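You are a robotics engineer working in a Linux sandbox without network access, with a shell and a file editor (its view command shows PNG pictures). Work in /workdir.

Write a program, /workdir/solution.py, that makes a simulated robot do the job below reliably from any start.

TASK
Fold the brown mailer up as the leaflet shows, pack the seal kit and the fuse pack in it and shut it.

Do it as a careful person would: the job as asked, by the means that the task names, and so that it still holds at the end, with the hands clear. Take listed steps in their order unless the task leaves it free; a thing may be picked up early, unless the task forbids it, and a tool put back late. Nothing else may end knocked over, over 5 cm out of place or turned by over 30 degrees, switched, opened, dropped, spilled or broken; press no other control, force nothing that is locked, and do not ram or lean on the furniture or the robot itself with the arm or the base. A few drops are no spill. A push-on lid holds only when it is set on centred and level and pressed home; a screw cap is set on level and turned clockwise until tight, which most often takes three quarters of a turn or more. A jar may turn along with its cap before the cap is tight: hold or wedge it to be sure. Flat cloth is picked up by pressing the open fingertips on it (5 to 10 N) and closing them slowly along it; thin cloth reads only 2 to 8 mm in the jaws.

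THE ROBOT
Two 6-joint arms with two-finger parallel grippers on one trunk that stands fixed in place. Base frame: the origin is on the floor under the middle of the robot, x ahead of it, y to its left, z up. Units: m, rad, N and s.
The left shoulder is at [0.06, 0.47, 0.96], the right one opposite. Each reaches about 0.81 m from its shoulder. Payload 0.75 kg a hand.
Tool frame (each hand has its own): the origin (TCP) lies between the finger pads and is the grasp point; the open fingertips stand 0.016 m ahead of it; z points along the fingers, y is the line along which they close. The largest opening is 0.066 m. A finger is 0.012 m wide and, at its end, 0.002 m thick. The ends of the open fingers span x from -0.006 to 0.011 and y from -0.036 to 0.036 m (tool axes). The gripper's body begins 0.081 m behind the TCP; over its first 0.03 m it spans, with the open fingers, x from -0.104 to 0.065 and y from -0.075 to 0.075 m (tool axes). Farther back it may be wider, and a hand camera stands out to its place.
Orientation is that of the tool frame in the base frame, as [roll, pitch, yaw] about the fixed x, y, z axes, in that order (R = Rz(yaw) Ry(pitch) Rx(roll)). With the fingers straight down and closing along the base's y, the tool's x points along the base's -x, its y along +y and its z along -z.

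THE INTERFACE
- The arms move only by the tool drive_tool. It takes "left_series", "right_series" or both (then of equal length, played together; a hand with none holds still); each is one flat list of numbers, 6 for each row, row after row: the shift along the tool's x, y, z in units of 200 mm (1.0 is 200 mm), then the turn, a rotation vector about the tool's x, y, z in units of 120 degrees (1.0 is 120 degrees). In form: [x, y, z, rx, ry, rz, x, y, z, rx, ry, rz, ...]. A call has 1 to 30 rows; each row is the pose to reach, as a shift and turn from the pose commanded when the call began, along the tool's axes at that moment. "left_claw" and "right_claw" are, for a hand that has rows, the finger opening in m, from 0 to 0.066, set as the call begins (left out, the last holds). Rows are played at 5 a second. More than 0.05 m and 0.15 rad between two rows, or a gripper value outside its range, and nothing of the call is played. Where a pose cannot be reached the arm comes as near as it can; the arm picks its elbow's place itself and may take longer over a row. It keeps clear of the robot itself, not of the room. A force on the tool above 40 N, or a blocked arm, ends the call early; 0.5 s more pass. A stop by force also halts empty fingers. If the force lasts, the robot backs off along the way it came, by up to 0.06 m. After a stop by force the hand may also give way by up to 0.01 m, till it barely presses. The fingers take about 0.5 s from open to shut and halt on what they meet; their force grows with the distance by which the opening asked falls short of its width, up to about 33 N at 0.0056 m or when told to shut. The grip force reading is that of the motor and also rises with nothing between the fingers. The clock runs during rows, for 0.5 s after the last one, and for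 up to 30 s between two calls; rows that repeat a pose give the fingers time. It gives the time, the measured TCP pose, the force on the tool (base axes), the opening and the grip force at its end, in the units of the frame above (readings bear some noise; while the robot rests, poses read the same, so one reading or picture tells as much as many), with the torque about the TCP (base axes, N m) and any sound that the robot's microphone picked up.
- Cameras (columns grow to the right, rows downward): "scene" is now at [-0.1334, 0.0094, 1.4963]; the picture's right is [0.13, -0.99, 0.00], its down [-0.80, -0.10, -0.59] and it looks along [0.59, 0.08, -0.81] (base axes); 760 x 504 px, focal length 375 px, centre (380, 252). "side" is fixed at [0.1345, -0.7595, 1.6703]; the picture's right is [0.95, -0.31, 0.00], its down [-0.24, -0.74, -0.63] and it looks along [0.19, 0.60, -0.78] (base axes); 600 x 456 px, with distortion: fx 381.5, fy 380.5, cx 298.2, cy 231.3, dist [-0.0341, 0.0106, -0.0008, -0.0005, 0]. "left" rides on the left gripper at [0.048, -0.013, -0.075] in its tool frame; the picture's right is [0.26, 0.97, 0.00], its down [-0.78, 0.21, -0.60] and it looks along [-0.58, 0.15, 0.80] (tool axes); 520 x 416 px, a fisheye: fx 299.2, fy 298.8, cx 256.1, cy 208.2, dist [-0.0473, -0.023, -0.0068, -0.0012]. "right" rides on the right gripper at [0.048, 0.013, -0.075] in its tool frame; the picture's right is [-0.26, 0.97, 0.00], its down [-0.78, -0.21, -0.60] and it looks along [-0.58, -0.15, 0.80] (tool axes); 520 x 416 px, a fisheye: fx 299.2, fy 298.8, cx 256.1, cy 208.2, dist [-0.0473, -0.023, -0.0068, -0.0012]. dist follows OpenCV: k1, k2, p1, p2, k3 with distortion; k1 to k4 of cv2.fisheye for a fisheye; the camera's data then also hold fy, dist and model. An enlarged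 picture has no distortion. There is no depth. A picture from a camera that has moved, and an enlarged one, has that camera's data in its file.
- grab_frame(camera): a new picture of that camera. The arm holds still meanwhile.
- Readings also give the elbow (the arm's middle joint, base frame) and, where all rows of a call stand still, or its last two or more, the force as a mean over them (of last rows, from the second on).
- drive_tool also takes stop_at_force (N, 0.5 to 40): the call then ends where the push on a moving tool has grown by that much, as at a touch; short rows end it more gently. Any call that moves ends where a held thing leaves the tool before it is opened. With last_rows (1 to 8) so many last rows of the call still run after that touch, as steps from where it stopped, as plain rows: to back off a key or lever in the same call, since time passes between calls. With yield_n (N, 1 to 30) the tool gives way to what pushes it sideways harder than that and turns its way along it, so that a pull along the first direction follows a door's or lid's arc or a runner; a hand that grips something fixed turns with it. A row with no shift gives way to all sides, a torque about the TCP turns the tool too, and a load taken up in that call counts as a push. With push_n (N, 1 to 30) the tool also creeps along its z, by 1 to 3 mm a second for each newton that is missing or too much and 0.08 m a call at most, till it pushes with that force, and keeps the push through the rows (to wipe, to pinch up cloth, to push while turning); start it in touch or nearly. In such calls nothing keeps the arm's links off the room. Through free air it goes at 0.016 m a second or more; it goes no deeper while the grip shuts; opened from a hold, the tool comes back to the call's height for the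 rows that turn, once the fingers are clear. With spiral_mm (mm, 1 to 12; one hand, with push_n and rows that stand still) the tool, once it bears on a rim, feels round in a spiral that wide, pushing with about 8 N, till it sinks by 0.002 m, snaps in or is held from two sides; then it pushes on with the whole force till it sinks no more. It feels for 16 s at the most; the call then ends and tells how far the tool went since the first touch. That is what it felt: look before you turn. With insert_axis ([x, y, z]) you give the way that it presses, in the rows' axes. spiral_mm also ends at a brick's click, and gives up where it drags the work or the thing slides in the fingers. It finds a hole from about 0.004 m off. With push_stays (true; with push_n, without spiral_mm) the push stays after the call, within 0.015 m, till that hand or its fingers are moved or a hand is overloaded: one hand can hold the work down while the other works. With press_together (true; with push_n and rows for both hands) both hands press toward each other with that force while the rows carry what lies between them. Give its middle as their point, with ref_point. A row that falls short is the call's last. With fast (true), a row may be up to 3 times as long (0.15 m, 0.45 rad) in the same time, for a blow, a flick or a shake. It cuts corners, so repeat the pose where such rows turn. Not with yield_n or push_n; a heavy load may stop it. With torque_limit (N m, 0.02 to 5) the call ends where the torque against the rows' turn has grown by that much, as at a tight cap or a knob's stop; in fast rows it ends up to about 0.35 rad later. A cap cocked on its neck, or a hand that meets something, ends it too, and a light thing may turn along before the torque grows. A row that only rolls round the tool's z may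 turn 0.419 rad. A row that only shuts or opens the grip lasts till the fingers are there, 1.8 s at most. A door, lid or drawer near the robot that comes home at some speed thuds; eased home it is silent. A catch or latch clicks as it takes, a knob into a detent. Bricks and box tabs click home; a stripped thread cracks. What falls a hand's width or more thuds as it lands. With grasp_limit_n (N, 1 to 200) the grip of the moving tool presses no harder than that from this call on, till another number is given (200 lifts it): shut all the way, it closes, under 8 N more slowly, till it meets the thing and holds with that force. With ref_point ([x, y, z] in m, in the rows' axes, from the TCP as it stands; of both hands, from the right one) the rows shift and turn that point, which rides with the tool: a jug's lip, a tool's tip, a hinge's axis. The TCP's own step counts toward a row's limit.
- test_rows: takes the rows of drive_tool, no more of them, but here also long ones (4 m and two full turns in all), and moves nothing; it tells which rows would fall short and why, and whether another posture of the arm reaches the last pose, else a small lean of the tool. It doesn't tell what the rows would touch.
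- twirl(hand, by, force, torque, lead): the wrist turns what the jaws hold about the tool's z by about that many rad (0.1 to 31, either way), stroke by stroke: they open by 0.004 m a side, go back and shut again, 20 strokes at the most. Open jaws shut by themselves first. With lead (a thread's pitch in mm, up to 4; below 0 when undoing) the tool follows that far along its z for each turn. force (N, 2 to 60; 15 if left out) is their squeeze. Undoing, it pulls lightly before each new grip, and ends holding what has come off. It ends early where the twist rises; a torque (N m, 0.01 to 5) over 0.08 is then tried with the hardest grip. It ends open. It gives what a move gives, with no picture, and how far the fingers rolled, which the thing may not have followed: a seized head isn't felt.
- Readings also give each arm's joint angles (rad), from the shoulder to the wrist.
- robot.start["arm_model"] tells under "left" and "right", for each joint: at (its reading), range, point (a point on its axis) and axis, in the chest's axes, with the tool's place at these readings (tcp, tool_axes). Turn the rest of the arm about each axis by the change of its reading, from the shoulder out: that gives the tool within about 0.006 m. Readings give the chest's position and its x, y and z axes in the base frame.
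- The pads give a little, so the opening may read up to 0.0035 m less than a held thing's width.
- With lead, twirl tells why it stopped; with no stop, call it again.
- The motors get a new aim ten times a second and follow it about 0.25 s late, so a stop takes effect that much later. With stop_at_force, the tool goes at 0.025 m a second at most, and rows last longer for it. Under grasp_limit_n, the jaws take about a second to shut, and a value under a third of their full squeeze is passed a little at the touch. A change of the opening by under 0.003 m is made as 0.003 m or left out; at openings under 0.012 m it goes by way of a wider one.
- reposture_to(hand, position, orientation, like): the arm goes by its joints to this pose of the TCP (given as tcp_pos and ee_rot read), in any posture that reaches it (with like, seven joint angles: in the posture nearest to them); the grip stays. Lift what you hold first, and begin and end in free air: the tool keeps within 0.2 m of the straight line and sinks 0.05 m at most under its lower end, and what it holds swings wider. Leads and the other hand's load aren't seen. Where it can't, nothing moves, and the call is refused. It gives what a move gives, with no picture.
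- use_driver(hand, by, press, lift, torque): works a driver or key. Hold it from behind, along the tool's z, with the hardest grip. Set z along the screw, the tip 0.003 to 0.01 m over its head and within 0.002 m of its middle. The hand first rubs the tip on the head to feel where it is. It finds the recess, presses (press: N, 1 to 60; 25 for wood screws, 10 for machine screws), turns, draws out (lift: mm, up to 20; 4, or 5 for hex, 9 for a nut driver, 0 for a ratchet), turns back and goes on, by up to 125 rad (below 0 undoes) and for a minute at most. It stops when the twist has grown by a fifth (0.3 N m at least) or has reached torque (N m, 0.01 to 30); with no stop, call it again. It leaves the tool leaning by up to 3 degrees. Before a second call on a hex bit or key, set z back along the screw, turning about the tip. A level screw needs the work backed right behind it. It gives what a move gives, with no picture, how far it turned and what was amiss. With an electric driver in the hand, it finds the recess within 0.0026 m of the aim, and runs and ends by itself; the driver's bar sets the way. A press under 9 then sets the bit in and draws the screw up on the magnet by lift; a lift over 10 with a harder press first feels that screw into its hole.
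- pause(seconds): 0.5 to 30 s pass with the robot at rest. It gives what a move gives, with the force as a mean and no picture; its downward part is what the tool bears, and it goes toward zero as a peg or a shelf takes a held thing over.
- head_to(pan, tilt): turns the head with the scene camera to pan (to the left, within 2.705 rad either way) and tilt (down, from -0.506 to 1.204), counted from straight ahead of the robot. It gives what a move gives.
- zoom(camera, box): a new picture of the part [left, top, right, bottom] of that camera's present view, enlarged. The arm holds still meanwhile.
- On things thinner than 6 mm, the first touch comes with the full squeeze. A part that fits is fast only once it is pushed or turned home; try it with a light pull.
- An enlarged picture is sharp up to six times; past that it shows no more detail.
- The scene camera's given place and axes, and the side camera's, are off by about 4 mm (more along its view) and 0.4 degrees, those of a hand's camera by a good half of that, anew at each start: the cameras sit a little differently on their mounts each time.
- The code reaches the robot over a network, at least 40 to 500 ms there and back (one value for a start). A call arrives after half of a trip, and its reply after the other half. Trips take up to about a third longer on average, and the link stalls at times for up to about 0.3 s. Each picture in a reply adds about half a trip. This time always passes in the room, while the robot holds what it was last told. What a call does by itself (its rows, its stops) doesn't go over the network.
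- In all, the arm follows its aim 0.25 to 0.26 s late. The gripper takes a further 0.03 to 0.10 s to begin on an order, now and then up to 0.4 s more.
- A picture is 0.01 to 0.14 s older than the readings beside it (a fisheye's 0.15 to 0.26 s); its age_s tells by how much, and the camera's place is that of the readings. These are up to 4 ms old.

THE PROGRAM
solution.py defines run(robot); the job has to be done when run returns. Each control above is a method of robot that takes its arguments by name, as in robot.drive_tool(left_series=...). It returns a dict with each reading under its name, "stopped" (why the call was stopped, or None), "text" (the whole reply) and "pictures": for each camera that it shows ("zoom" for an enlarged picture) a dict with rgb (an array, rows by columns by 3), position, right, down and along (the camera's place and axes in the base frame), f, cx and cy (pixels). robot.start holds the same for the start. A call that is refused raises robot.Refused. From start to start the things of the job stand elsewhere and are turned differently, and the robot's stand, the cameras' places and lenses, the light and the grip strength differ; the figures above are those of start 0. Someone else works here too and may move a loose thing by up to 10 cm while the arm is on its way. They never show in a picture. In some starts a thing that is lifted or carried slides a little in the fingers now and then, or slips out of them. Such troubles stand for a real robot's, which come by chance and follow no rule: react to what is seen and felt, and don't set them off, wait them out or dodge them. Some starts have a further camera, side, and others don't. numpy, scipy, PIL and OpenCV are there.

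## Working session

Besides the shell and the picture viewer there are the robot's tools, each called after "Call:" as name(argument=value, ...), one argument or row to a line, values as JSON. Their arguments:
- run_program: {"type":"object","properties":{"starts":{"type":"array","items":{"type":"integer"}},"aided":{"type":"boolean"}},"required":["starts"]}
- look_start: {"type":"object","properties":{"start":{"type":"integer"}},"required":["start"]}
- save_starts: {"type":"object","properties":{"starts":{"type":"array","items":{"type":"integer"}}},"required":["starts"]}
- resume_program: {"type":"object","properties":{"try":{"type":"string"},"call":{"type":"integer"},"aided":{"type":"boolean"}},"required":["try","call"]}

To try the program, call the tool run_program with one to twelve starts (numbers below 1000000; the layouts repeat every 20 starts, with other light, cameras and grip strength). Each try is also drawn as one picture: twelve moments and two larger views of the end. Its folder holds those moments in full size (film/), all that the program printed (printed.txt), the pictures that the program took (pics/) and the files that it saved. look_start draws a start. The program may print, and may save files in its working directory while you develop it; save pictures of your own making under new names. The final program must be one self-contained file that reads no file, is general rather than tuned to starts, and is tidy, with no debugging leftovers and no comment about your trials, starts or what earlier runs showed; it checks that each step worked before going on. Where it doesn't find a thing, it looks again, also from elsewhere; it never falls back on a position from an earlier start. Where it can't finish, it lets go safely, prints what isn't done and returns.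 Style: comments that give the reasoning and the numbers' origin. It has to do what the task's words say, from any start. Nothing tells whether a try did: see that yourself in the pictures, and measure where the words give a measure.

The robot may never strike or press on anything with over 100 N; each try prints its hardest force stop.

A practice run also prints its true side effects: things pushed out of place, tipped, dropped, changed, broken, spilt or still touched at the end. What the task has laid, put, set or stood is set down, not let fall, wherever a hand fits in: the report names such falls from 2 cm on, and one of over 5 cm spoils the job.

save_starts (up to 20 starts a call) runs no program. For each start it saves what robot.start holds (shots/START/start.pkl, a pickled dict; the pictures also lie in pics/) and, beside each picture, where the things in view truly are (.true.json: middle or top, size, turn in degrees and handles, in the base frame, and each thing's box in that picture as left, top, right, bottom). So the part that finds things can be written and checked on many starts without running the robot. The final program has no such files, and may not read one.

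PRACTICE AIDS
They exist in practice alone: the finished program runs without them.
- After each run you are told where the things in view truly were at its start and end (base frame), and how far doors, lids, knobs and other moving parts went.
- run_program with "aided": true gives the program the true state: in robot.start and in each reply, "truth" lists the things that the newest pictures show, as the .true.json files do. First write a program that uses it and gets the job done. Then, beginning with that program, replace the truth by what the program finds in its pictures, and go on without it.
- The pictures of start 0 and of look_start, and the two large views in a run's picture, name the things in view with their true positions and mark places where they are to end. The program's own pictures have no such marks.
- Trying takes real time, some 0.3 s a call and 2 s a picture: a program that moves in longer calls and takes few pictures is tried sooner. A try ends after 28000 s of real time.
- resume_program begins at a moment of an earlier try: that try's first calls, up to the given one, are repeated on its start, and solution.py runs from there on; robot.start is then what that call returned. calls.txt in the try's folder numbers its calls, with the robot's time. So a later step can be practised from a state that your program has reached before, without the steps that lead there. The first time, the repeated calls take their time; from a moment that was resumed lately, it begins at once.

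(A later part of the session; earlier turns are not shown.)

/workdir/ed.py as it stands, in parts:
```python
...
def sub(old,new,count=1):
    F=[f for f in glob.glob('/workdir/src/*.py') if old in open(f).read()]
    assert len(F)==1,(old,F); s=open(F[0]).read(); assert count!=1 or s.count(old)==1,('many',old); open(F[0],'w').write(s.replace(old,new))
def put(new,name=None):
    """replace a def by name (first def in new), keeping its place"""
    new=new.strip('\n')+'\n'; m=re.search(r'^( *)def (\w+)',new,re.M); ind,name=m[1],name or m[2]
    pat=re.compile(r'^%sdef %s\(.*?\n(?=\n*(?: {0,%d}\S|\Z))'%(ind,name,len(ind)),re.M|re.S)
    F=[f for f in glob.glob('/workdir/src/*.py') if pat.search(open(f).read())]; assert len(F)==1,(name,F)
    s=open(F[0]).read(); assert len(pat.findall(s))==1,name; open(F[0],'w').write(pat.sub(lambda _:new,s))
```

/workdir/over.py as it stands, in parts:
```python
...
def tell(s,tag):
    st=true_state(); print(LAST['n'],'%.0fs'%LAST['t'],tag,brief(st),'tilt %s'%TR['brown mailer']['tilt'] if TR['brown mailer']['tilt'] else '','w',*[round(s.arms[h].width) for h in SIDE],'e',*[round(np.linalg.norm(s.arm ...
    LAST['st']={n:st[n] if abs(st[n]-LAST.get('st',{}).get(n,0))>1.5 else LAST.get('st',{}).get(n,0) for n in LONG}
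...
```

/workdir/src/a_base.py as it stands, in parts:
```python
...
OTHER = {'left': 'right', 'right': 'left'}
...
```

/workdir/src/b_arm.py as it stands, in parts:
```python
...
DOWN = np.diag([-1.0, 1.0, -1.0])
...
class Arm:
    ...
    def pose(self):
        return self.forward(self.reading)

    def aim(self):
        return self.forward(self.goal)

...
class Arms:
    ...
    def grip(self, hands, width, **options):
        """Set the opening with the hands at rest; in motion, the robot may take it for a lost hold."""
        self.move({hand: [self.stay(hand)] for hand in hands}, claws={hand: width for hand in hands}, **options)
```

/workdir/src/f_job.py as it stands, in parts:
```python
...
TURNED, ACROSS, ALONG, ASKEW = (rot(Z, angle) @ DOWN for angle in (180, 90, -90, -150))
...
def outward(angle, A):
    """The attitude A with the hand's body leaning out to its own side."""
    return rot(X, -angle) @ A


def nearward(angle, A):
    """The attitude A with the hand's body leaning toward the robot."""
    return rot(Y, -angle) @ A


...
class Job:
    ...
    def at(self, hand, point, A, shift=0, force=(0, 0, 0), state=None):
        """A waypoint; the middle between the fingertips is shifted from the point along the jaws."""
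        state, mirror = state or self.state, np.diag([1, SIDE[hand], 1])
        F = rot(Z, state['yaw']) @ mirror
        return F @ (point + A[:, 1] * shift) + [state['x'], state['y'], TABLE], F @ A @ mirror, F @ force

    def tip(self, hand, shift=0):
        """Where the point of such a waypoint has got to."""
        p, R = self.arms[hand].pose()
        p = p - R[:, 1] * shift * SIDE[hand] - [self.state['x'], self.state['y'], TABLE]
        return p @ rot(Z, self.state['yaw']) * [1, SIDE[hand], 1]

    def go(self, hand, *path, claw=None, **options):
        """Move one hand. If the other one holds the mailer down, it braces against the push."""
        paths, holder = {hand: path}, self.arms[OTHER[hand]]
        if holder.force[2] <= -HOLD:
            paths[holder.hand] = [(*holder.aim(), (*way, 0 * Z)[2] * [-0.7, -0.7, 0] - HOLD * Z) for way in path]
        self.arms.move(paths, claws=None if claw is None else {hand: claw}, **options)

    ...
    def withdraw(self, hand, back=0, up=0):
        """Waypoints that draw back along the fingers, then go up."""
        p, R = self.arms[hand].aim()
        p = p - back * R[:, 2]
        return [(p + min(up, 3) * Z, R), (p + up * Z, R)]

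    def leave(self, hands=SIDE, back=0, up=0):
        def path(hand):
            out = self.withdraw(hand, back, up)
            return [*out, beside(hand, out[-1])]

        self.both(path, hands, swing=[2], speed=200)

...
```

```bash
cd /workdir && cat src/c_mailer.py src/d_view.py src/e_sight.py
```

```text
# ---------------------------------------------------------------------------------------------
# The mailer
# ---------------------------------------------------------------------------------------------
# Its frame: u from the middle of the floor toward the lid, v to the left, w up from the table.
# The panels were measured on rectified pictures of the flat blank. Each has its parent, the way
# it points when flat, its crease's distance from the middle, and its outline, whose last side is
# the crease. A fold angle is 0 when flat and 90 in the finished box.
THICK = 2.8
WALL, END, SIDE_WALL, HEIGHT, LID, WING = 59.0, 95.0, 98.2, 63.0, 114.5, 87.0
EAR_OUTLINE = [(62, 95), (62, 146), (66, 150), (104, 150), (117.5, 125), (120, 95)]
WING_OUTLINE = [(123.5, 87), (125, 96), (130, 106), (138, 115), (148, 124), (160, 133), (173, 140.5),
                (211, 140.5), (229.5, 87)]
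TUCK_HALF = [(236.5, 81.5), (270.5, 81.5), (279, 80), (286, 75), (291, 68), (292.5, 59.5)]


def blank_panels():
    def band(u0, u1, v):
        return [(u0, v), (u1, v), (u1, -v), (u0, -v)]

    panels = {'floor': (None, X, 0, band(-WALL, WALL, SIDE_WALL)),
              'front': ('floor', -X, WALL, band(-WALL, -122, END)),
              'back': ('floor', X, WALL, band(WALL, 122, END)),
              'lid': ('back', X, 122, band(122, 236.5, WING)),
              'tuck': ('lid', X, 236.5, TUCK_HALF + [(u, -v) for u, v in TUCK_HALF[::-1]])}
    for side, s in SIDE.items():
        for name, parent, outline in (
                ('front ear', 'front', [(-u, v) for u, v in EAR_OUTLINE]),
                ('back ear', 'back', EAR_OUTLINE),
                ('wing', 'lid', WING_OUTLINE),
                ('outer', 'floor', np.fliplr(band(SIDE_WALL, 161.3, 60.5))),
                ('top', side + ' outer', np.fliplr(band(161.3, 168.1, 56.5))),
                ('inner', side + ' top', [(56, 168.1), (53.5, 229), (-53.5, 229), (-56, 168.1)])):
            panels[side + ' ' + name] = (parent, s * Y, outline[0][1], np.array(outline) * [1, s])
    return {name: (parent, way, crease, np.array(outline, float))
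            for name, (parent, way, crease, outline) in panels.items()}


PANELS = blank_panels()


def spring(name, angle):
    """The moment (N mm) with which a fresh crease resists; about 45 % of a fold is elastic."""
    outline = PANELS[name][3]
    return np.linalg.norm(outline[0] - outline[-1]) * np.radians(0.45 * angle + 7)


def placements(state):
    """For each panel, the rotation and shift that take its flat (u, v, w) to the base frame."""
    placed = {'floor': (rot(Z, state['yaw']), np.array([state['x'], state['y'], TABLE]))}
    for name, (parent, way, crease, _) in PANELS.items():
        if parent:
            R, t = placed[parent]
            fold, pivot = rot((way[1], -way[0], 0), state[name]), way * crease + Z * THICK / 2
            placed[name] = R @ fold, t + R @ (pivot - fold @ pivot)
    return placed



def rim_points():
    """Points along all cut edges: each one's panel and, in the flat, itself, a neighbour along
    the edge and a neighbour outside it."""
    names, points = [], []
    for name, (parent, _, _, outline) in PANELS.items():
        for a, b in zip(outline, outline[1:]) if parent else ():
            along = unit(b - a)
            out = np.array([along[1], -along[0]])
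            out *= np.sign(out @ (a - outline.mean(axis=0)))
            for t in steps(0, np.linalg.norm(b - a), 4)[1:-1]:
                p = a + t * along
                if not any(owner == name and abs(p @ way[:2] - crease) < 1 for owner, way, crease, _ in PANELS.values()):
                    names.append(name)
                    points.append([(*q, THICK) for q in (p, p + along, p + out)])
    return np.array(names), np.array(points)


RIM_PANEL, RIM = rim_points()


def on_table(points, pose):
    """Points of a thing that lies at (x, y, yaw), in the base frame."""
    return points @ rot(Z, pose[2]).T + [pose[0], pose[1], TABLE]


# ---------------------------------------------------------------------------------------------
# Pictures
# ---------------------------------------------------------------------------------------------
def corners(low, high):
    return np.array([(x, y, z) for x in (low[0], high[0]) for y in (low[1], high[1]) for z in (low[2], high[2])], float)


def twisted(frame, twist):
    """A frame (origin, axes), shifted and turned in its own axes by six numbers."""
    return frame[0] + frame[1] @ twist[:3], frame[1] @ cv2.Rodrigues(np.radians(twist[3:]))[0]


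def twist_between(first, last):
    return np.r_[(last[0] - first[0]) @ first[1], Rotation.from_matrix(first[1].T @ last[1]).as_rotvec(degrees=True)]


def search(score, middle, reach, rounds=25):
    """The best numbers within reach of the middle, by a global search."""
    bounds = np.c_[np.subtract(middle, reach), np.add(middle, reach)]
    return differential_evolution(lambda x: -score(x), bounds, maxiter=rounds, popsize=12, recombination=0.9,
                                  tol=0, polish=False, seed=0, x0=middle).x


class View:
    """A picture with its camera. Behind the given convex bodies and outside, its values are NaN."""

    def __init__(self, picture, bodies=(), twist=np.zeros(6)):
        axes = np.array([picture[key] for key in ('right', 'down', 'along')]).T
        self.frame = twisted((1000 * np.array(picture['position']), Rotation.from_matrix(axes).as_matrix()), twist)
        self.focal = np.array([picture['f'], picture.get('fy', picture['f'])])
        self.centre = np.array([picture['cx'], picture['cy']]) - 0.5
        self.fisheye = picture['dist'] if picture.get('model') == 'fisheye' else None
        rgb = cv2.GaussianBlur(np.asarray(picture['rgb'], np.float32), (0, 0), 0.8)
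        for body in bodies:
            cv2.fillConvexPoly(rgb, self.hull(body), [np.nan] * 3)
        red, green, blue = cv2.split(rgb)
        self.grey = (red + green + blue) / 3
        self.warmth = (red - blue) / (red + blue + 10)
        self.yellowness = (green - blue) / (red + green + blue + 10)

    def project(self, points, frame=None):
        origin, axes = frame or self.frame
        d = (points - origin) @ axes
        if self.fisheye is None:
            return d[..., :2] / d[..., 2:] * self.focal + self.centre
        r = np.hypot(d[..., :1], d[..., 1:2]) + 1e-9
        angle = np.minimum(np.arctan2(r, d[..., 2:]), 1.25)
        return d[..., :2] / r * angle * np.polyval([*self.fisheye[::-1], 1], angle**2) * self.focal + self.centre

    def hull(self, body):
        return cv2.convexHull(self.project(body).round().astype(np.int32))

    def at_height(self, pixels, z):
        """Where the rays through pixels of a plain picture meet a level plane."""
        origin, axes = self.frame
        rays = (pixels - self.centre) / self.focal @ axes[:, :2].T + axes[:, 2]
        return origin + rays * (z - origin[2]) / rays[..., 2:]

    @staticmethod
    def sample(image, pixels):
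        return cv2.remap(image, pixels.astype(np.float32), None, cv2.INTER_LINEAR, borderValue=np.nan)

    def contrast(self, pixels):
        """How many of these pairs of pixels have the first on card and the second on the table.

        Card is warmer and brighter; where it is overexposed, it is only brighter.
        """
        warmer = self.sample(self.warmth, pixels) @ [1, -1] / 0.12
        brighter = np.log(self.sample(self.grey, pixels) + 10) @ [1, -1] / 0.25
        return np.nansum(np.clip([warmer, brighter], -1, 1)) / 2

    def fit_edges(self, rim, start, spread, reaches):
        """Adjust some numbers till the rim that they give lies on the picture's bright-to-dark edges.

        Each round looks so many pixels to either side. Gives the numbers, their covariance and
        which points found an edge.
        """
        x, prior = np.array(start, float), np.diag(1 / np.square(spread, dtype=float))
        for reach in reaches:
            at, along, out = np.moveaxis(rim(x), 1, 0)
            normal = unit((along - at) @ [[0, 1], [-1, 0]])
            normal *= np.sign((normal * (out - at)).sum(axis=1, keepdims=True))
            shifts = np.arange(-reach - 1, reach + 1.1, 0.25)
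            profile = self.sample(self.grey, at[:, None] + normal[:, None] * shifts[:, None])
            drop = np.nan_to_num(profile[:, :-6] + profile[:, 1:-5] - profile[:, 5:-1] - profile[:, 6:]) / 2
            seen, found = drop.max(axis=1) > 10, shifts[3:-3][drop.argmax(axis=1)]
            slope = np.stack([((rim(x + 0.01 * e)[:, 0] - at) * normal).sum(axis=1) / 0.01 for e in np.eye(len(x))], 1)
            step = 0 * x
            for scale in np.geomspace(reach, max(0.7, reach / 5), 6):
                weight = seen / (1 + ((found - slope @ step) / scale)**2)**2
                information = slope.T * weight @ slope + prior
                step = np.linalg.solve(information, slope.T @ (weight * found) - prior @ (x - start))
            x += step
        return x, np.linalg.inv(information), weight > 0.1


# ---------------------------------------------------------------------------------------------
# Calibration
# ---------------------------------------------------------------------------------------------
DECK = corners((0, -600, 813), (184, 600, 836))
PAIRS = np.concatenate([RIM[k::9, :1] + (RIM[k::9, 2:] - RIM[k::9, :1]) * [[-d], [d]] for k, d in ((0, 5), (3, 13), (6, 28))])
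# How far off each thing usually is: the joints' readings (rad), an arm's base, a hand's camera and the scene camera.
JOINT_SPREAD = np.array([15, 15, 15, 40, 40, 40]) * 1e-3
BASE_SPREAD = np.array([4, 4, 1])
MOUNT_SPREAD = np.array([2.5, 2.5, 3.5, 0.25, 0.25, 0.25])
SCENE_SPREAD = np.array([4, 4, 7, 0.4, 0.4, 0.4])


def arm_bodies(arm):
    """Convex bodies that cover an arm with a margin, beginning with the two fingers."""
    p, R, _, joints = chain(arm.hand, arm.reading + arm.offset)
    sections = ((4, 10, (-4, 7)), (-30, 21, (0, 19)), (-63, 32, (4, 31)), (-92, 26, (4, 31)))
    hand = [np.array([(x, s * (arm.width / 2 + y), z) for z, half, ys in sections for x in (-half, half) for y in ys])
            for s in (-1, 1)]
    hand += [corners(*box) for box in (((-35, -80, -122), (35, 80, -86)), ((-35, -35, -216), (35, 35, -116)),
                                       ((-122, -27, -160), (0, 27, -100)), ((0, -30, -118), (72, 30, -80)))]
    links = [np.vstack([joints[i] + corners([-42] * 3, [42] * 3) for i in ends]) for ends in ((1, 2), (2, 3))]
    return [arm.shift + body for body in [p + part @ R.T for part in hand] + links]


class Sighting:
    """A picture of the flat blank, which tells where its camera truly was."""

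    def __init__(self, view, hand=None, reading=None):
        self.view, self.hand, self.reading = view, hand, reading
        if hand:
            p, R = chain(hand, reading)[:2]
            self.mount = (view.frame[0] - p) @ R, R.T @ view.frame[1]

    def camera(self, twist, offset, shift):
        if not self.hand:
            return twisted(self.view.frame, twist)
        p, R = chain(self.hand, self.reading + offset)[:2]
        return twisted((p + shift + R @ self.mount[0], R @ self.mount[1]), twist)

    def measure(self, frame, pose, reaches):
        rim = on_table(RIM, pose)
        twist, covariance, found = self.view.fit_edges(
            lambda twist: self.view.project(rim, twisted(frame, twist)), np.zeros(6), [10] * 3 + [3] * 3, reaches)
        origin, axes = twisted(frame, twist)
        self.seen = (origin - on_table(0 * Z, pose)) @ rot(Z, pose[2]), rot(Z, -pose[2]) @ axes
        # The links give a little, differently in each posture.
        slack = np.diag([0.4] * 3 + [0.15] * 3)**2 * bool(self.hand)
        self.weight, self.found = np.linalg.inv(np.linalg.cholesky(covariance + slack)), found.sum()

    def misfit(self, frame, pose):
        return self.weight @ twist_between((on_table(self.seen[0], pose), rot(Z, pose[2]) @ self.seen[1]), frame)


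def adjust(sightings, pose):
    """The errors that explain the sightings best.

    Gives the blank's pose and, for each camera, its twist on its mount, the offsets of its arm's
    joints and the shift of its arm's base.
    """
    spread = np.concatenate([(30, 30, 5), SCENE_SPREAD] + [MOUNT_SPREAD, JOINT_SPREAD, BASE_SPREAD] * 2)
    usual = np.r_[pose, np.zeros(36)]
    x, pairs = usual.copy(), on_table(PAIRS, pose)

    def errors(x):
        return {None: (x[3:9], None, None), 'left': np.split(x[9:24], [6, 12]), 'right': np.split(x[24:], [6, 12])}

    def misfits(x):
        error = errors(x)
        return np.concatenate([s.misfit(s.camera(*error[s.hand]), x[:3]) for s in sightings] + [(x - usual) / spread])

    for hand in SIDE:
        twist, offset, shift = errors(x)[hand]
        offset[:] = search(lambda trial: sum(s.view.contrast(s.view.project(pairs, s.camera(twist, trial, shift)))
                                             for s in sightings if s.hand == hand), offset, 3.2 * JOINT_SPREAD, 18)
    for reaches in ((14, 8, 4, 3), (5, 3, 3)):
        for s in sightings:
            s.measure(s.camera(*errors(x)[s.hand]), x[:3], reaches)
        x = least_squares(misfits, x, x_scale=spread, loss='cauchy', f_scale=reaches[0] / 2).x
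    agreeing = [s.hand for s, misfit in zip(sightings, misfits(x)[:-len(x)].reshape(-1, 6))
                if s.found > 70 and abs(misfit).max() < 4]
    if min(agreeing.count(hand) for hand in SIDE) < 5:
        raise Failed('the cameras do not agree on where the blank lies')
    return x[:3], errors(x)


# ---------------------------------------------------------------------------------------------
# Seeing the things
# ---------------------------------------------------------------------------------------------
# The cartons' sizes, in the order of packing: the smaller one lies on the larger one.
CARTONS = {'seal kit': (125, 52, 19), 'fuse pack': (110, 48, 18)}


def carton_body(size, pose, level=0):
    return on_table(corners((-size[0] / 2, -size[1] / 2, level), (size[0] / 2, size[1] / 2, level + size[2])), pose)


def coloured(view, name):
    """The seal kit is blue and white, the fuse pack yellow and white."""
    return view.warmth < -0.22 if name == 'seal kit' else view.yellowness > 0.21


class Sight:
    """Looks through the scene camera, with the head held still."""

    def __init__(self, robot, arms):
        self.robot, self.arms, self.twist = robot, arms, np.zeros(6)
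        robot.head_to(pan=0.0, tilt=0.95)
        self.whole = View(robot.grab_frame(camera='scene')['pictures']['scene'])

    def zoom(self, points, hidden=()):
        pixels = np.clip(self.whole.project(points), 0, self.whole.grey.shape[::-1])
        reply = self.robot.zoom(camera='scene', box=[int(v) for v in (*pixels.min(axis=0), *pixels.max(axis=0))])
        bodies = [body for hand in SIDE for body in arm_bodies(self.arms[hand])]
        return View(reply['pictures']['zoom'], [DECK, *bodies, *hidden], self.twist)

    def blank(self):
        """A view of the flat blank, and its (x, y, yaw)."""
        view = self.zoom(corners((220, -380, TABLE), (680, 420, TABLE)))
        rough = search(lambda pose: view.contrast(view.project(on_table(PAIRS, pose))), (330, 0, 0), (180, 280, 55), 50)
        pose, _, found = view.fit_edges(lambda pose: view.project(on_table(RIM, pose)), rough, (10, 10, 3), (8, 4, 3))
        if found.sum() < 150:
            raise Failed('the flat blank is not in sight')
        return view, pose

    def from_hand(self, hand):
        self.arms.wait(0.5)
        view = View(self.robot.grab_frame(camera=hand)['pictures'][hand], arm_bodies(self.arms[hand])[:2])
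        return Sighting(view, hand, self.arms[hand].reading)

    def carton(self, name, level=0, hidden=()):
        """A carton's (x, y, yaw), if it lies flat on a level so far above the table."""
        size = CARTONS[name]
        view = self.zoom(corners((220, -560, TABLE), (760, 560, TABLE)))
        _, _, stats, middles = cv2.connectedComponentsWithStats(coloured(view, name).astype(np.uint8))
        blobs = [(area, *p[:2]) for area, p in zip(stats[1:, -1], view.at_height(middles[1:], TABLE + level + size[2]))
                 if area > 30 and 150 < p[0] < 800 and abs(p[1]) < 600]
        if not blobs:
            return None
        rough = (*max(blobs)[1:], 0)
        view = self.zoom(carton_body((260, 260, 0), rough, level), hidden)
        white = (view.grey > 1.45 * np.nanpercentile(view.grey, 35)) & (view.warmth < 0.17)
        mask = cv2.morphologyEx((coloured(view, name) | white).astype(np.uint8), cv2.MORPH_CLOSE, np.ones((9, 9)))
        votes = np.where(np.isnan(view.grey), 0, 2.0 * mask - 1).astype(np.float32)

        def score(pose):
            inside = cv2.fillConvexPoly(0 * mask, view.hull(carton_body(size, pose, level)), 1)
            return cv2.mean(votes, inside)[0] * cv2.countNonZero(inside)

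        pose = search(score, rough, (50, 50, 100), 40)
        self.quality = score(pose) / cv2.contourArea(view.hull(carton_body(size, pose, level)))
        self.debug = view, mask
        return pose
```

```bash
cd /workdir && cat over.py real.py ed.py lg.sh tmp/x.py tmp/all.py tmp/ri.sh; diff bak/src_056/f_job.py src/f_job.py
```

```text
# ---- dev overlay: truth instead of vision
LONG={'front':'front wall','back':'back wall','lid':'lid','tuck':'tuck flap'}
for s_ in SIDE:
    for a_,b_ in(('front ear',)*2,('back ear',)*2,('wing','lid wing'),('outer','outer wall'),('top','wall top'),('inner','inner wall')): LONG[s_+' '+a_]=s_+' '+b_
TR={}; LAST={}
def remember(r):
    TR.update({t['name'].replace('brown mailer ',''):t for t in r.get('truth',[])}); LAST['n']=LAST.get('n',-1)+1; LAST['t']=r.get('time',LAST.get('t'))
    if r.get('pictures'): LAST['pic']=list(r['pictures'].values())[0]; LAST['seen']=[t['name'] for t in r.get('truth',[])]
    if r.get('stopped'): print('STOP',LAST['n'],r['stopped'][:90])
    for k in r:
        if 'reach' in k or 'body' in k or 'sound' in k or 'heard' in k: print('  >',LAST['n'],k,str(r[k])[:100])
    return r
class Spy:
    def __init__(s,robot): s.r=robot; s.start=remember(robot.start); s.Refused=robot.Refused
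    def __getattr__(s,n): return lambda **k:(snapshot(),remember(getattr(s.r,n)(**k)))[1]
def true_state():
    m=TR['brown mailer']; psi=m['yaw']+90
    if 'left outer wall' in TR and 'right outer wall' in TR:
        d=np.array(TR['left outer wall']['pivot'])-TR['right outer wall']['pivot']; psi+=np.clip(np.degrees(np.arctan2(-d[0],d[1]))-psi,-.5,.5)
    return dict(x=m['centre'][0]*1000,y=m['centre'][1]*1000,yaw=psi,**{n:TR.get(l,{}).get('now',89. if n in('back','front') and TR.get('left outer wall',{}).get('now',0)>80 else 0.) for n,l in LONG.items()})
def brief(st): return '%.0f %.0f %.1f | '%(st['x'],st['y'],st['yaw'])+' '.join('%s=%.0f'%(''.join(w[0] for w in n.split()) if ' ' in n else n,st[n]) for n in LONG if abs(st[n]-LAST.get('st',{}).get(n,0))>1.5)
def tell(s,tag):
    st=true_state(); print(LAST['n'],'%.0fs'%LAST['t'],tag,brief(st),'tilt %s'%TR['brown mailer']['tilt'] if TR['brown mailer']['tilt'] else '','w',*[round(s.arms[h].width) for h in SIDE],'e',*[round(np.linalg.norm(s.arms[h].pose()[0]-s.arms[h].aim()[0])) for h in SIDE])
    LAST['st']={n:st[n] if abs(st[n]-LAST.get('st',{}).get(n,0))>1.5 else LAST.get('st',{}).get(n,0) for n in LONG}
FIX=[0,0,0,0,0]; SHOTS=[]
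def fix(x,y,yaw):
    p=rot(Z,FIX[4])@[x-FIX[0],y-FIX[1],0]; return p[0]+FIX[2],p[1]+FIX[3],yaw+FIX[4]
def fixed_state():
    st=true_state(); st['x'],st['y'],st['yaw']=fix(st['x'],st['y'],st['yaw']); return st
def true_item(n): return np.array(fix(TR[n]['centre'][0]*1000,TR[n]['centre'][1]*1000,TR[n]['yaw']))
def record(s,tag,pts):
    import copy
    if not REAL: return
    s.sight.zoom(pts); SHOTS.append(dict(tag=tag,n=LAST['n'],pic=LAST['pic'],arms={h:dict(a.__dict__) for h,a in s.arms.arm.items()},twist=s.sight.twist,state=fixed_state(),seen=LAST['seen'],items={n:true_item(n) for n in CARTONS if n in TR}))
def look(s,tag=''):
    record(s,tag,np.r_[corners((230,-250,740),(600,250,740)),[[560,0,985]]])
    tell(s,tag); s.state=fixed_state()
    if tag in('packed',): print('   ',[(TR[n]['centre'],TR[n]['yaw'],TR[n].get('tilt')) for n in CARTONS])
def find(s,n):
    record(s,'wide '+n,corners((220,-560,740),(760,560,740))); record(s,'near '+n,carton_body((260,260,0),(*true_item(n)[:2],0))); return true_item(n)
cal0=Job.calibrate
def calibrate(s):
    cal0(s); st=true_state(); FIX[:]=st['x'],st['y'],s.state['x'],s.state['y'],s.state['yaw']-st['yaw']; print('cal',np.round(FIX,1),*[(s.arms[h].offset*1000).round() for h in SIDE])
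Job.look=look; Job.tell=tell; Job.find=find; Job.calibrate=calibrate; REAL=False

def trace(j,shift=-33):
    go=j.go
    def go2(hand,*a,**k):
        go(hand,*a,**k); e=j.arms[hand].pose()[0]-j.arms[hand].aim()[0]; print('   ',LAST['n'],hand,j.tip(hand,shift).round(1),'e',e.round(1),brief(true_state()))
    j.go=go2
Job.trace=trace
np.set_printoptions(suppress=True)

LOG={}
import pickle
def snapshot():
    j=LAST.get('job')
    if j: LOG[LAST['n']]=pickle.dumps((LAST['n'],{h:a.__dict__ for h,a in j.arms.arm.items()},{k:v for k,v in j.sight.__dict__.items() if k not in('robot','arms','whole','debug')},{k:v for k,v in j.__dict__.items() if k not in('robot','arms','sight','go','look')},FIX,TR))
def restore(j,z):
    n,A,S,J,F,T=pickle.loads(z); LAST['n']+=n; FIX[:]=F; TR.update({**T,**TR}); j.sight.__dict__.update(S); j.__dict__.update(J)
    for h in A: j.arms[h].__dict__.update(A[h])
"""real.py [stay=RUN:n] stmts|file.py ... : build solution.py for an aided run (prints go to log.txt)"""
import sys,glob,pickle
src=''.join(open(f).read() for f in sorted(glob.glob('src/*.py')))+open('over.py').read()
stay=[a[5:].split(':') for a in sys.argv if a.startswith('stay=')]; sys.argv=[a for a in sys.argv if not a.startswith('stay=')]
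if stay:
    D=glob.glob(f'runs/{stay[0][0]}*')[0]; L=pickle.load(open(D+'/log.pkl','rb')); n=int(stay[0][1]); z=pickle.loads(L[n]); y=pickle.loads(L[n-1])
    for h in z[1]: z[1][h].update({k:y[1][h][k] for k in('command','goal','force','sense')})
    src+='\nSTAY=%r\n'%pickle.dumps(z)
else: src+='\nSTAY=None\n'
src+='''
import pickle,builtins,traceback
REAL=True; OUT=open('log.txt','w')
def print(*a): builtins.print(*a,file=OUT,flush=True)
def run(robot):
    j=Job(Spy(robot)); LAST['job']=j
    if STAY: restore(j,STAY)
    def side(): j.robot.zoom(camera='side',box=[190,100,400,260])
    try:
'''+''.join('        %s\n'%a for x in sys.argv[1:] for a in (open(x).read().splitlines() if x.endswith('.py') else [x]))+'''    except Failed as e: print('FAILED',e); j.look('failed')
    except Exception: print(traceback.format_exc()[-600:])
    finally: pickle.dump(LOG,open('log.pkl','wb')); pickle.dump(SHOTS,open('shots.pkl','wb'))
'''
open('solution.py','w').write(src)
"""helpers for editing the sources"""
import glob,re
def sub(old,new,count=1):
    F=[f for f in glob.glob('/workdir/src/*.py') if old in open(f).read()]
    assert len(F)==1,(old,F); s=open(F[0]).read(); assert count!=1 or s.count(old)==1,('many',old); open(F[0],'w').write(s.replace(old,new))
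def put(new,name=None):
    """replace a def by name (first def in new), keeping its place"""
    new=new.strip('\n')+'\n'; m=re.search(r'^( *)def (\w+)',new,re.M); ind,name=m[1],name or m[2]
    pat=re.compile(r'^%sdef %s\(.*?\n(?=\n*(?: {0,%d}\S|\Z))'%(ind,name,len(ind)),re.M|re.S)
    F=[f for f in glob.glob('/workdir/src/*.py') if pat.search(open(f).read())]; assert len(F)==1,(name,F)
    s=open(F[0]).read(); assert len(pat.findall(s))==1,name; open(F[0],'w').write(pat.sub(lambda _:new,s))
#!/bin/bash
# lg.sh [grep pattern]: logs of the newest run
cd /workdir; date; N=$(ls runs | sort -V | tail -1 | cut -d_ -f1)
for D in runs/${N}_*; do echo "== $D"; grep -E "${1:-.}" $D/log.txt | cut -c1-170; done
h='left'; j.sweep(h); j.square('right'); j.roll_in(h); j.look('locked'); assert j.arms.clicks; j.fold_side('right')
j.calibrate(); j.look('cal')
for n in CARTONS: j.clear_away(n)
j.look('clear'); j.slide_blank(); j.raise_wall('back'); j.raise_wall('front'); j.fold_side('left'); j.fold_side('right')
for n in CARTONS: j.pack(n)
j.fold_wings(); j.tuck_in(); j.press_lid()
#!/bin/bash
cd /workdir
for p in "$@"; do (python loc.py 6 raise_wall:front fold_side:left $p > "tmp/o_l.txt"; ) & python loc.py 6 fold_side:left fold_side:right $p > tmp/o_r.txt; wait
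echo "== $p"; cat tmp/o_l.txt tmp/o_r.txt | sed -n '/ held/,/locked/p;/Err\|Fail/p' | grep -v pulled | cut -d' ' -f3- | cut -c1-150; done
10a11
> GAP = 32
308,310c309,311
<     def over_side(self, hand, v, z, lean, width, push=0, down=0):
<         """Open jaws astride the side wall, the inner fingertip at (v, z)."""
<         return self.at(hand, (-8, v, z), nearward(11, outward(lean, DOWN)), width / 2, (0, -push, -down))
---
>     def over_side(self, hand, v, z, push=0, down=0, lean=66, gap=GAP):
>         """Half-open jaws astride the side wall from outside, the upper fingertip at (v, z)."""
>         return self.at(hand, (-1, v, z), outward(lean, nearward(5, DOWN)), gap / 2, (0, -push, -down))
313,314c314,315
<         def to(*where):
<             return self.over_side(hand, *where)
---
>         def to(v, z, push=0, down=0, lean=33):
>             return self.over_side(hand, v, z, push, down, lean, 40)
316,320c317,320
<         self.go(hand, to(205, 50, 30, OPEN), claw=OPEN)
<         self.go(hand, to(150, 55, 30, OPEN), to(120, 75, 30, OPEN, 1), to(100, 84, 25, OPEN, 1.5), speed=70)
<         self.go(hand, to(80, 86, 22, OPEN, 1.5), to(62, 78, 20, OPEN, 1.5, 1), to(52, 68, 18, OPEN, 1, 1), speed=50)
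<         self.go(hand, to(56, 64, 18, 50, 0, 1), claw=50, speed=40)
<         self.tell('held')
---
>         self.go(hand, to(205, 50), claw=40)
>         self.go(hand, to(150, 57), to(120, 78, 1), to(100, 86, 1.5), speed=70)
>         self.go(hand, to(80, 88, 1.5), to(68, 80, 1.5, 1.5), to(69, 67, 1, 2.5, 40), speed=35)
>         self.tell('held %s' % self.tip(hand, 20).round(1))
335c335
<             self.go(hand, to(now, 0, 0, 12), to(86, 0, 1.5, 12), speed=25, dwell=2)
---
>             self.go(hand, to(now, 0, 0, 12), to(85, 0, 1, 12), speed=25, dwell=2)
343,345d342
<         def to(*where):
<             return self.over_side(hand, *where)
< 
347,348c344,355
<         self.go(hand, to(52, 58, 12, 50, 0, 1), to(52, 38, 0, 50, 0, 2), to(55, 29, -9, 50, 0, 2), speed=30)
<         self.tell('down')
---
> 
>         def both(*stages, **options):
>             self.arms.move({hand: [self.over_side(hand, 86.5, z, push + 1.5, down) for _, _, push, z, down in stages],
>                             helper: [inside(*stage[:3]) for stage in stages]}, **options)
> 
>         def inside(v, z, push=0):
>             return self.at(helper, (-1, -v, z), nearward(2, outward(36, rot(Z, -168) @ DOWN)), force=(0, -push, 0))
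> 
>         self.arms.clicks = 0
>         self.arms.grip([hand], GAP)
>         self.go(hand, self.over_side(hand, 86.5, 71, 3, 3), self.over_side(hand, 86.5, 64, 3, 8), speed=15)
>         self.tell('down %s' % self.tip(hand, GAP / 2).round(1))
352,362c359,375
<             self.leave([helper], back=60, up=60)
<         self.arms.grip([hand], 32)
<         self.go(hand, to(69, 20, -9, 32, 0, 1), speed=30)
<         self.arms.grip([hand], 0)
<         self.tell('pinched')
<         self.arms.grip([hand], 0, grasp_limit_n=5)
<         p, R = self.arms[hand].pose()[0], self.arms[hand].aim()[1]
<         self.go(hand, (p, R), (p - 2 * Z, R, -6 * Z), (p - 4 * Z, R, -12 * Z), speed=10, dwell=2)
<         self.go(hand, (p - 4 * Z, R))
<         self.arms.grip([hand], 40, grasp_limit_n=200)
<         self.leave([hand], up=75)
---
>             self.go(helper, *self.withdraw(helper, 60, 40))
>         else:
>             self.go(helper, *self.withdraw(helper, up=60))
>         self.go(helper, inside(10, 85), inside(50, 65), swing=[0], claw=0)
>         self.tell('near')
>         both((62, 28, 1, 64, 5), (75, 14, 3, 65, 3), (89, 18, 6, 67, 2), speed=25)
>         self.tell('closed %s %s' % (self.tip(hand, GAP / 2).round(1), self.tip(helper).round(1)))
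>         for down in (10, 15, 20, 24):
>             both((89, 16 - down / 6, 3, 62 - down / 6, down), dwell=1, claws={hand: GAP + 6})
>             self.tell('pressed %s' % self.tip(hand, GAP / 2).round(1))
>             if self.arms.clicks >= 2:
>                 break
>         both((80, 18, 0, 61, 3), (20, 100, 0, 61, 3))
>         self.leave([helper], up=20)
>         self.go(hand, self.over_side(hand, 87, 63))
>         self.arms.grip([hand], 56)
>         self.leave([hand], back=40)
374,376d386
<         else:
<             self.go(holder, *self.withdraw(holder, up=20), *[self.at(holder, (0, v, 88), outward(14, ASKEW)) for v in (70, 160)])
<             self.leave([holder])
```

```bash
cd /workdir && sed -n '/def over_side/,/# ----- Packing/p' bak/src_066/f_job.py
```

```text
    def over_side(self, hand, v, z, lean, width, push=0, down=0):
        """Open jaws astride the side wall, the inner fingertip at (v, z)."""
        return self.at(hand, (-8, v, z), nearward(11, outward(lean, DOWN)), width / 2, (0, -push, -down))

    def sweep(self, hand):
        def to(*where):
            return self.over_side(hand, *where)

        self.go(hand, to(205, 50, 30, OPEN), claw=OPEN)
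        self.go(hand, to(150, 55, 30, OPEN), to(120, 75, 32, OPEN, 1), to(100, 84, 35, OPEN, 1.5), speed=70)
        self.go(hand, to(80, 88, 38, OPEN, 1.5), to(66, 87, 40, OPEN, 1, 1), speed=45)
        self.tell('swept')
        self.arms.grip([hand], 20)
        self.tell('held')

    def square(self, hand):
        self.go(hand, *self.withdraw(hand, up=30), self.at(hand, (0, 110, 90), outward(15, ASKEW)))
        for wall, v, lean in (('front', 80, 15), ('back', 117, 48)):
            way, ear, now = WAY[wall], self.state['%s %s ear' % (hand, wall)] * (v > END), self.state[wall]

            def to(angle, back=0, pull=0, down=0):
                tilt = rot(Y, way * (90 - angle)) @ rot(Z, way * ear)
                A = rot(Y, -way * (5 + (90 - angle) / 4)) @ tilt @ outward(lean, ALONG)
                point = [way * WALL, END, THICK / 2] + tilt @ [0, v - END, 44] - back * A[:, 2]
                return self.at(hand, point, A, force=(-way * pull, 0, -down))

            self.go(hand, to(now, 50), to(now), swing=[0], claw=30, speed=150)
            self.pinch([hand], wall + ' wall')
            self.go(hand, to(now, 0, 0, 12), to(85, 0, 1, 12), speed=25, dwell=2)
            self.tell('pulled')
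            if wall == 'front':
                self.go(hand, to(88, 0, 1))
                self.arms.grip([hand], 30)
                self.go(hand, to(88, 45))

    def roll_in(self, hand):
        def to(*where):
            return self.over_side(hand, *where)

        helper = OTHER[hand]
        self.go(hand, to(84.5, 66, 38, 20, 0, 6), speed=20)
        self.tell('66')
        self.go(hand, to(83.5, 55, 32, 20, 0, 7), speed=20)
        self.tell('55')
        self.go(hand, to(80.5, 48, 12, 20, 0, 4), speed=20)
        self.tell('down')
        if self.arms[helper].width > 0.8:
            self.go(helper, self.arms[helper].aim())
            self.arms.grip([helper], 30)
            self.leave([helper], back=60, up=60)
        self.arms.grip([hand], 32)
        self.go(hand, to(69, 32, -9, 32, 0, 2), to(69, 20, -9, 32, 0, 1), speed=30)
        self.tell('low')
        self.arms.grip([hand], 0)
        self.tell('pinched')
        self.arms.grip([hand], 0, grasp_limit_n=5)
        self.tell('loose')
        p, R = self.arms[hand].pose()[0], self.arms[hand].aim()[1]
        self.go(hand, (p, R), (p - 2 * Z, R, -4 * Z), (p - 3 * Z, R, -8 * Z), speed=10, dwell=2)
        self.go(hand, (p - 4 * Z, R))
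        self.arms.grip([hand], 40, grasp_limit_n=200)
        self.leave([hand], up=75)

    def fold_side(self, hand):
        holder = OTHER[hand]
        first = self.state[holder + ' outer'] < 80
        self.hold_down(holder, -5, 35, nearward(4, outward(14, ASKEW)))
        if self.state[hand + ' outer'] < 25:
            self.fold_ears(hand, *((128, 5) if first else (150, 20)))
            self.lift_side(hand)
        self.sweep(hand)
        if first:
            self.square(holder)
        else:
            self.go(holder, *self.withdraw(holder, up=20), *[self.at(holder, (0, v, 88), outward(14, ASKEW)) for v in (70, 160)])
            self.leave([holder])
        self.roll_in(hand)
        self.look('locked')

    # ----- Packing and shutting
```

```bash
cd /workdir && cp -r src bak/src_071 && cat > tmp/e.py <<'EOF'
from ed import *
sub("GAP = 32\n","")
put('''
    def over_side(self, hand, v, z, lean, width, push=0, down=0):
        """Open jaws astride the side wall, the inner fingertip at (v, z)."""
        clear = np.interp(lean, [20, 60], [7, 0])  # of the lid
        return self.at(hand, (-1 - clear, v, z), outward(lean, nearward(4 + clear, DOWN)), width / 2, (0, -push, -down))
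''')
put('''
    def sweep(self, hand):
        def to(v, z, lean, *force):
            return self.over_side(hand, v, z, lean, 40, *force)

        self.go(hand, to(205, 50, 33), claw=40)
        self.go(hand, to(150, 57, 33), to(120, 78, 33, 1), to(100, 86, 33, 1.5), speed=70)
        self.go(hand, to(80, 88, 33, 1.5), to(68, 80, 33, 1.5, 1.5), to(69, 67, 40, 1, 2.5), speed=35)
        self.tell('held %s' % self.tip(hand, 20).round(1))
''')
put('''
    def roll_in(self, hand):
        def to(*where):
            return self.over_side(hand, *where)

        helper = OTHER[hand]
        self.arms.clicks = 0
        self.arms.grip([hand], 32)
        self.go(hand, to(86.5, 71, 66, 32, 3, 3), to(86.5, 64, 66, 32, 3, 8), speed=15)
        self.tell('down %s' % self.tip(hand, 16).round(1))
        self.go(hand, to(86.5, 62, 66, 32, 4, 13), speed=15, dwell=30)
        self.tell('bent %s' % self.tip(hand, 16).round(1))
        self.go(hand, to(84, 64, 60, 32, 1, 3), to(72, 60, 35, 32, 0, 2), to(70, 48, 15, 32, 0, 2), speed=30)
        self.tell('over %s' % self.tip(hand, 16).round(1))
        if self.arms[helper].width > 0.8:
            self.go(helper, self.arms[helper].aim())
            self.arms.grip([helper], 30)
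            self.leave([helper], back=60, up=60)
        else:
            self.go(helper, *self.withdraw(helper, up=20), *[self.at(helper, (0, v, 88), outward(14, ASKEW)) for v in (70, 160)])
            self.leave([helper])
        self.go(hand, to(69, 32, -9, 32, 0, 2), to(69, 20, -9, 32, 0, 1), speed=30)
        self.tell('low')
        self.arms.grip([hand], 0)
        self.tell('pinched')
        self.arms.grip([hand], 0, grasp_limit_n=5)
        p, R = self.arms[hand].pose()[0], self.arms[hand].aim()[1]
        self.go(hand, (p, R), (p - 2 * Z, R, -6 * Z), (p - 4 * Z, R, -12 * Z), speed=10, dwell=2)
        self.go(hand, (p - 4 * Z, R))
        self.tell('dragged')
        self.arms.grip([hand], 40, grasp_limit_n=200)
        self.leave([hand], up=75)
''')
EOF
python tmp/e.py 2>&1 || (cd /workdir && PYTHONPATH=. python tmp/e.py); tmp/ri.sh "kt=1.4 ki=0.8" "kt=0.8 ki=1.2"
```

```text
== kt=1.4 ki=0.8
held [-3.8 69.5 70.6] 409 -0 -0.3 | lfe=89 lbe=90 lo=89 lt=26 li=68  w 40 0 e 4 2
down [-4.3 84.9 70.3] 409 -2 0.3 | lo=90 lt=29 li=68  w 33 3 e 7 2
bent [-3.  84.6 66.9] 410 -2 0.0 | lt=43 li=73  w 33 3 e 6 4
over [-4.2 70.4 50.4] 410 -2 0.0 | back=90 lo=85 lt=48 li=85  w 32 3 e 4 4
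low 411 -2 0.3 | back=82 lo=88 lt=53 li=104 rbe=-6  w 32 30 e 1 0
pinched 411 -10 0.0 | front=82 lo=90 lt=56 li=124  w 9 30 e 2 0
dragged 412 -11 -0.9 | lt=54 li=125  w 9 30 e 4 0
locked 357 251 20.8 | front=80 lo=86 lt=37 li=100 rfe=-6 ro=4 rt=4 ri=6 tilt 52 w 40 30 e 0 0
held [-4.7 68.3 70.3] 414 -13 0.3 | rfe=90 rbe=90 ro=90 rt=28 ri=65  w 0 40 e 2 3
down [-3.  86.  72.8] 414 -12 0.6 | rt=23 ri=60  w 0 32 e 2 9
bent [-1.5 85.2 67.4] 414 -12 0.6 | rt=40 ri=74  w 0 33 e 2 6
over [-3.7 70.9 50.4] 414 -12 0.6 | ro=85 rt=47 ri=85  w 0 32 e 2 5
low 414 -11 0.6 | ro=88 rt=53 ri=104  w 0 32 e 0 1
pinched 414 -3 1.2 | ro=90 rt=56 ri=123  w 0 9 e 0 2
dragged 415 -2 1.2 |   w 0 9 e 0 3
locked 403 -249 -23.9 | ro=87 rt=44 ri=102 tilt 25 w 0 41 e 0 1
== kt=0.8 ki=1.2
held [-3.2 70.  70.6] 409 -0 -0.3 | lfe=91 lbe=94 lo=88 lt=56 li=34  w 40 0 e 4 2
down [-3.9 84.8 69.9] 409 -2 0.0 | lo=90 lt=56 li=29  w 32 3 e 7 3
bent [-3.1 84.7 62.6] 409 -2 0.0 | back=89 lt=92 li=25  w 33 3 e 3 4
over [-4.4 70.3 50.3] 409 -2 0.0 | lo=88 lt=90 li=40 rbe=-7  w 32 3 e 4 4
low 409 -1 0.3 | back=84 lt=94 li=63  w 32 30 e 2 0
> 45 heard click, click
pinched 409 -10 -0.6 | lo=90 lt=91 li=90  w 9 30 e 2 0
dragged 410 -11 -1.5 | rw=0  w 9 30 e 4 0
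locked 410 -11 -1.2 |   w 40 30 e 0 0
held [-4.9 68.3 69.9] 414 -13 0.3 | rfe=90 rbe=90 ro=90 rt=64 ri=22  w 0 40 e 2 3
down [-3.  85.8 69.7] 414 -12 0.6 | rt=62 ri=16  w 0 32 e 2 6
bent [-2.3 85.4 62.8] 414 -12 0.6 | rt=94 ri=20  w 0 33 e 3 2
over [-3.7 70.4 51. ] 414 -12 0.6 | ri=34  w 0 32 e 3 5
low 414 -12 0.6 | ro=89 ri=62  w 0 32 e 0 2
> 35 heard click, click
pinched 414 -4 0.9 | ro=90 rt=91 ri=90  w 0 9 e 0 2
dragged 414 -3 1.5 |   w 0 9 e 0 3
locked 414 -3 1.5 |   w 0 40 e 0 0
```

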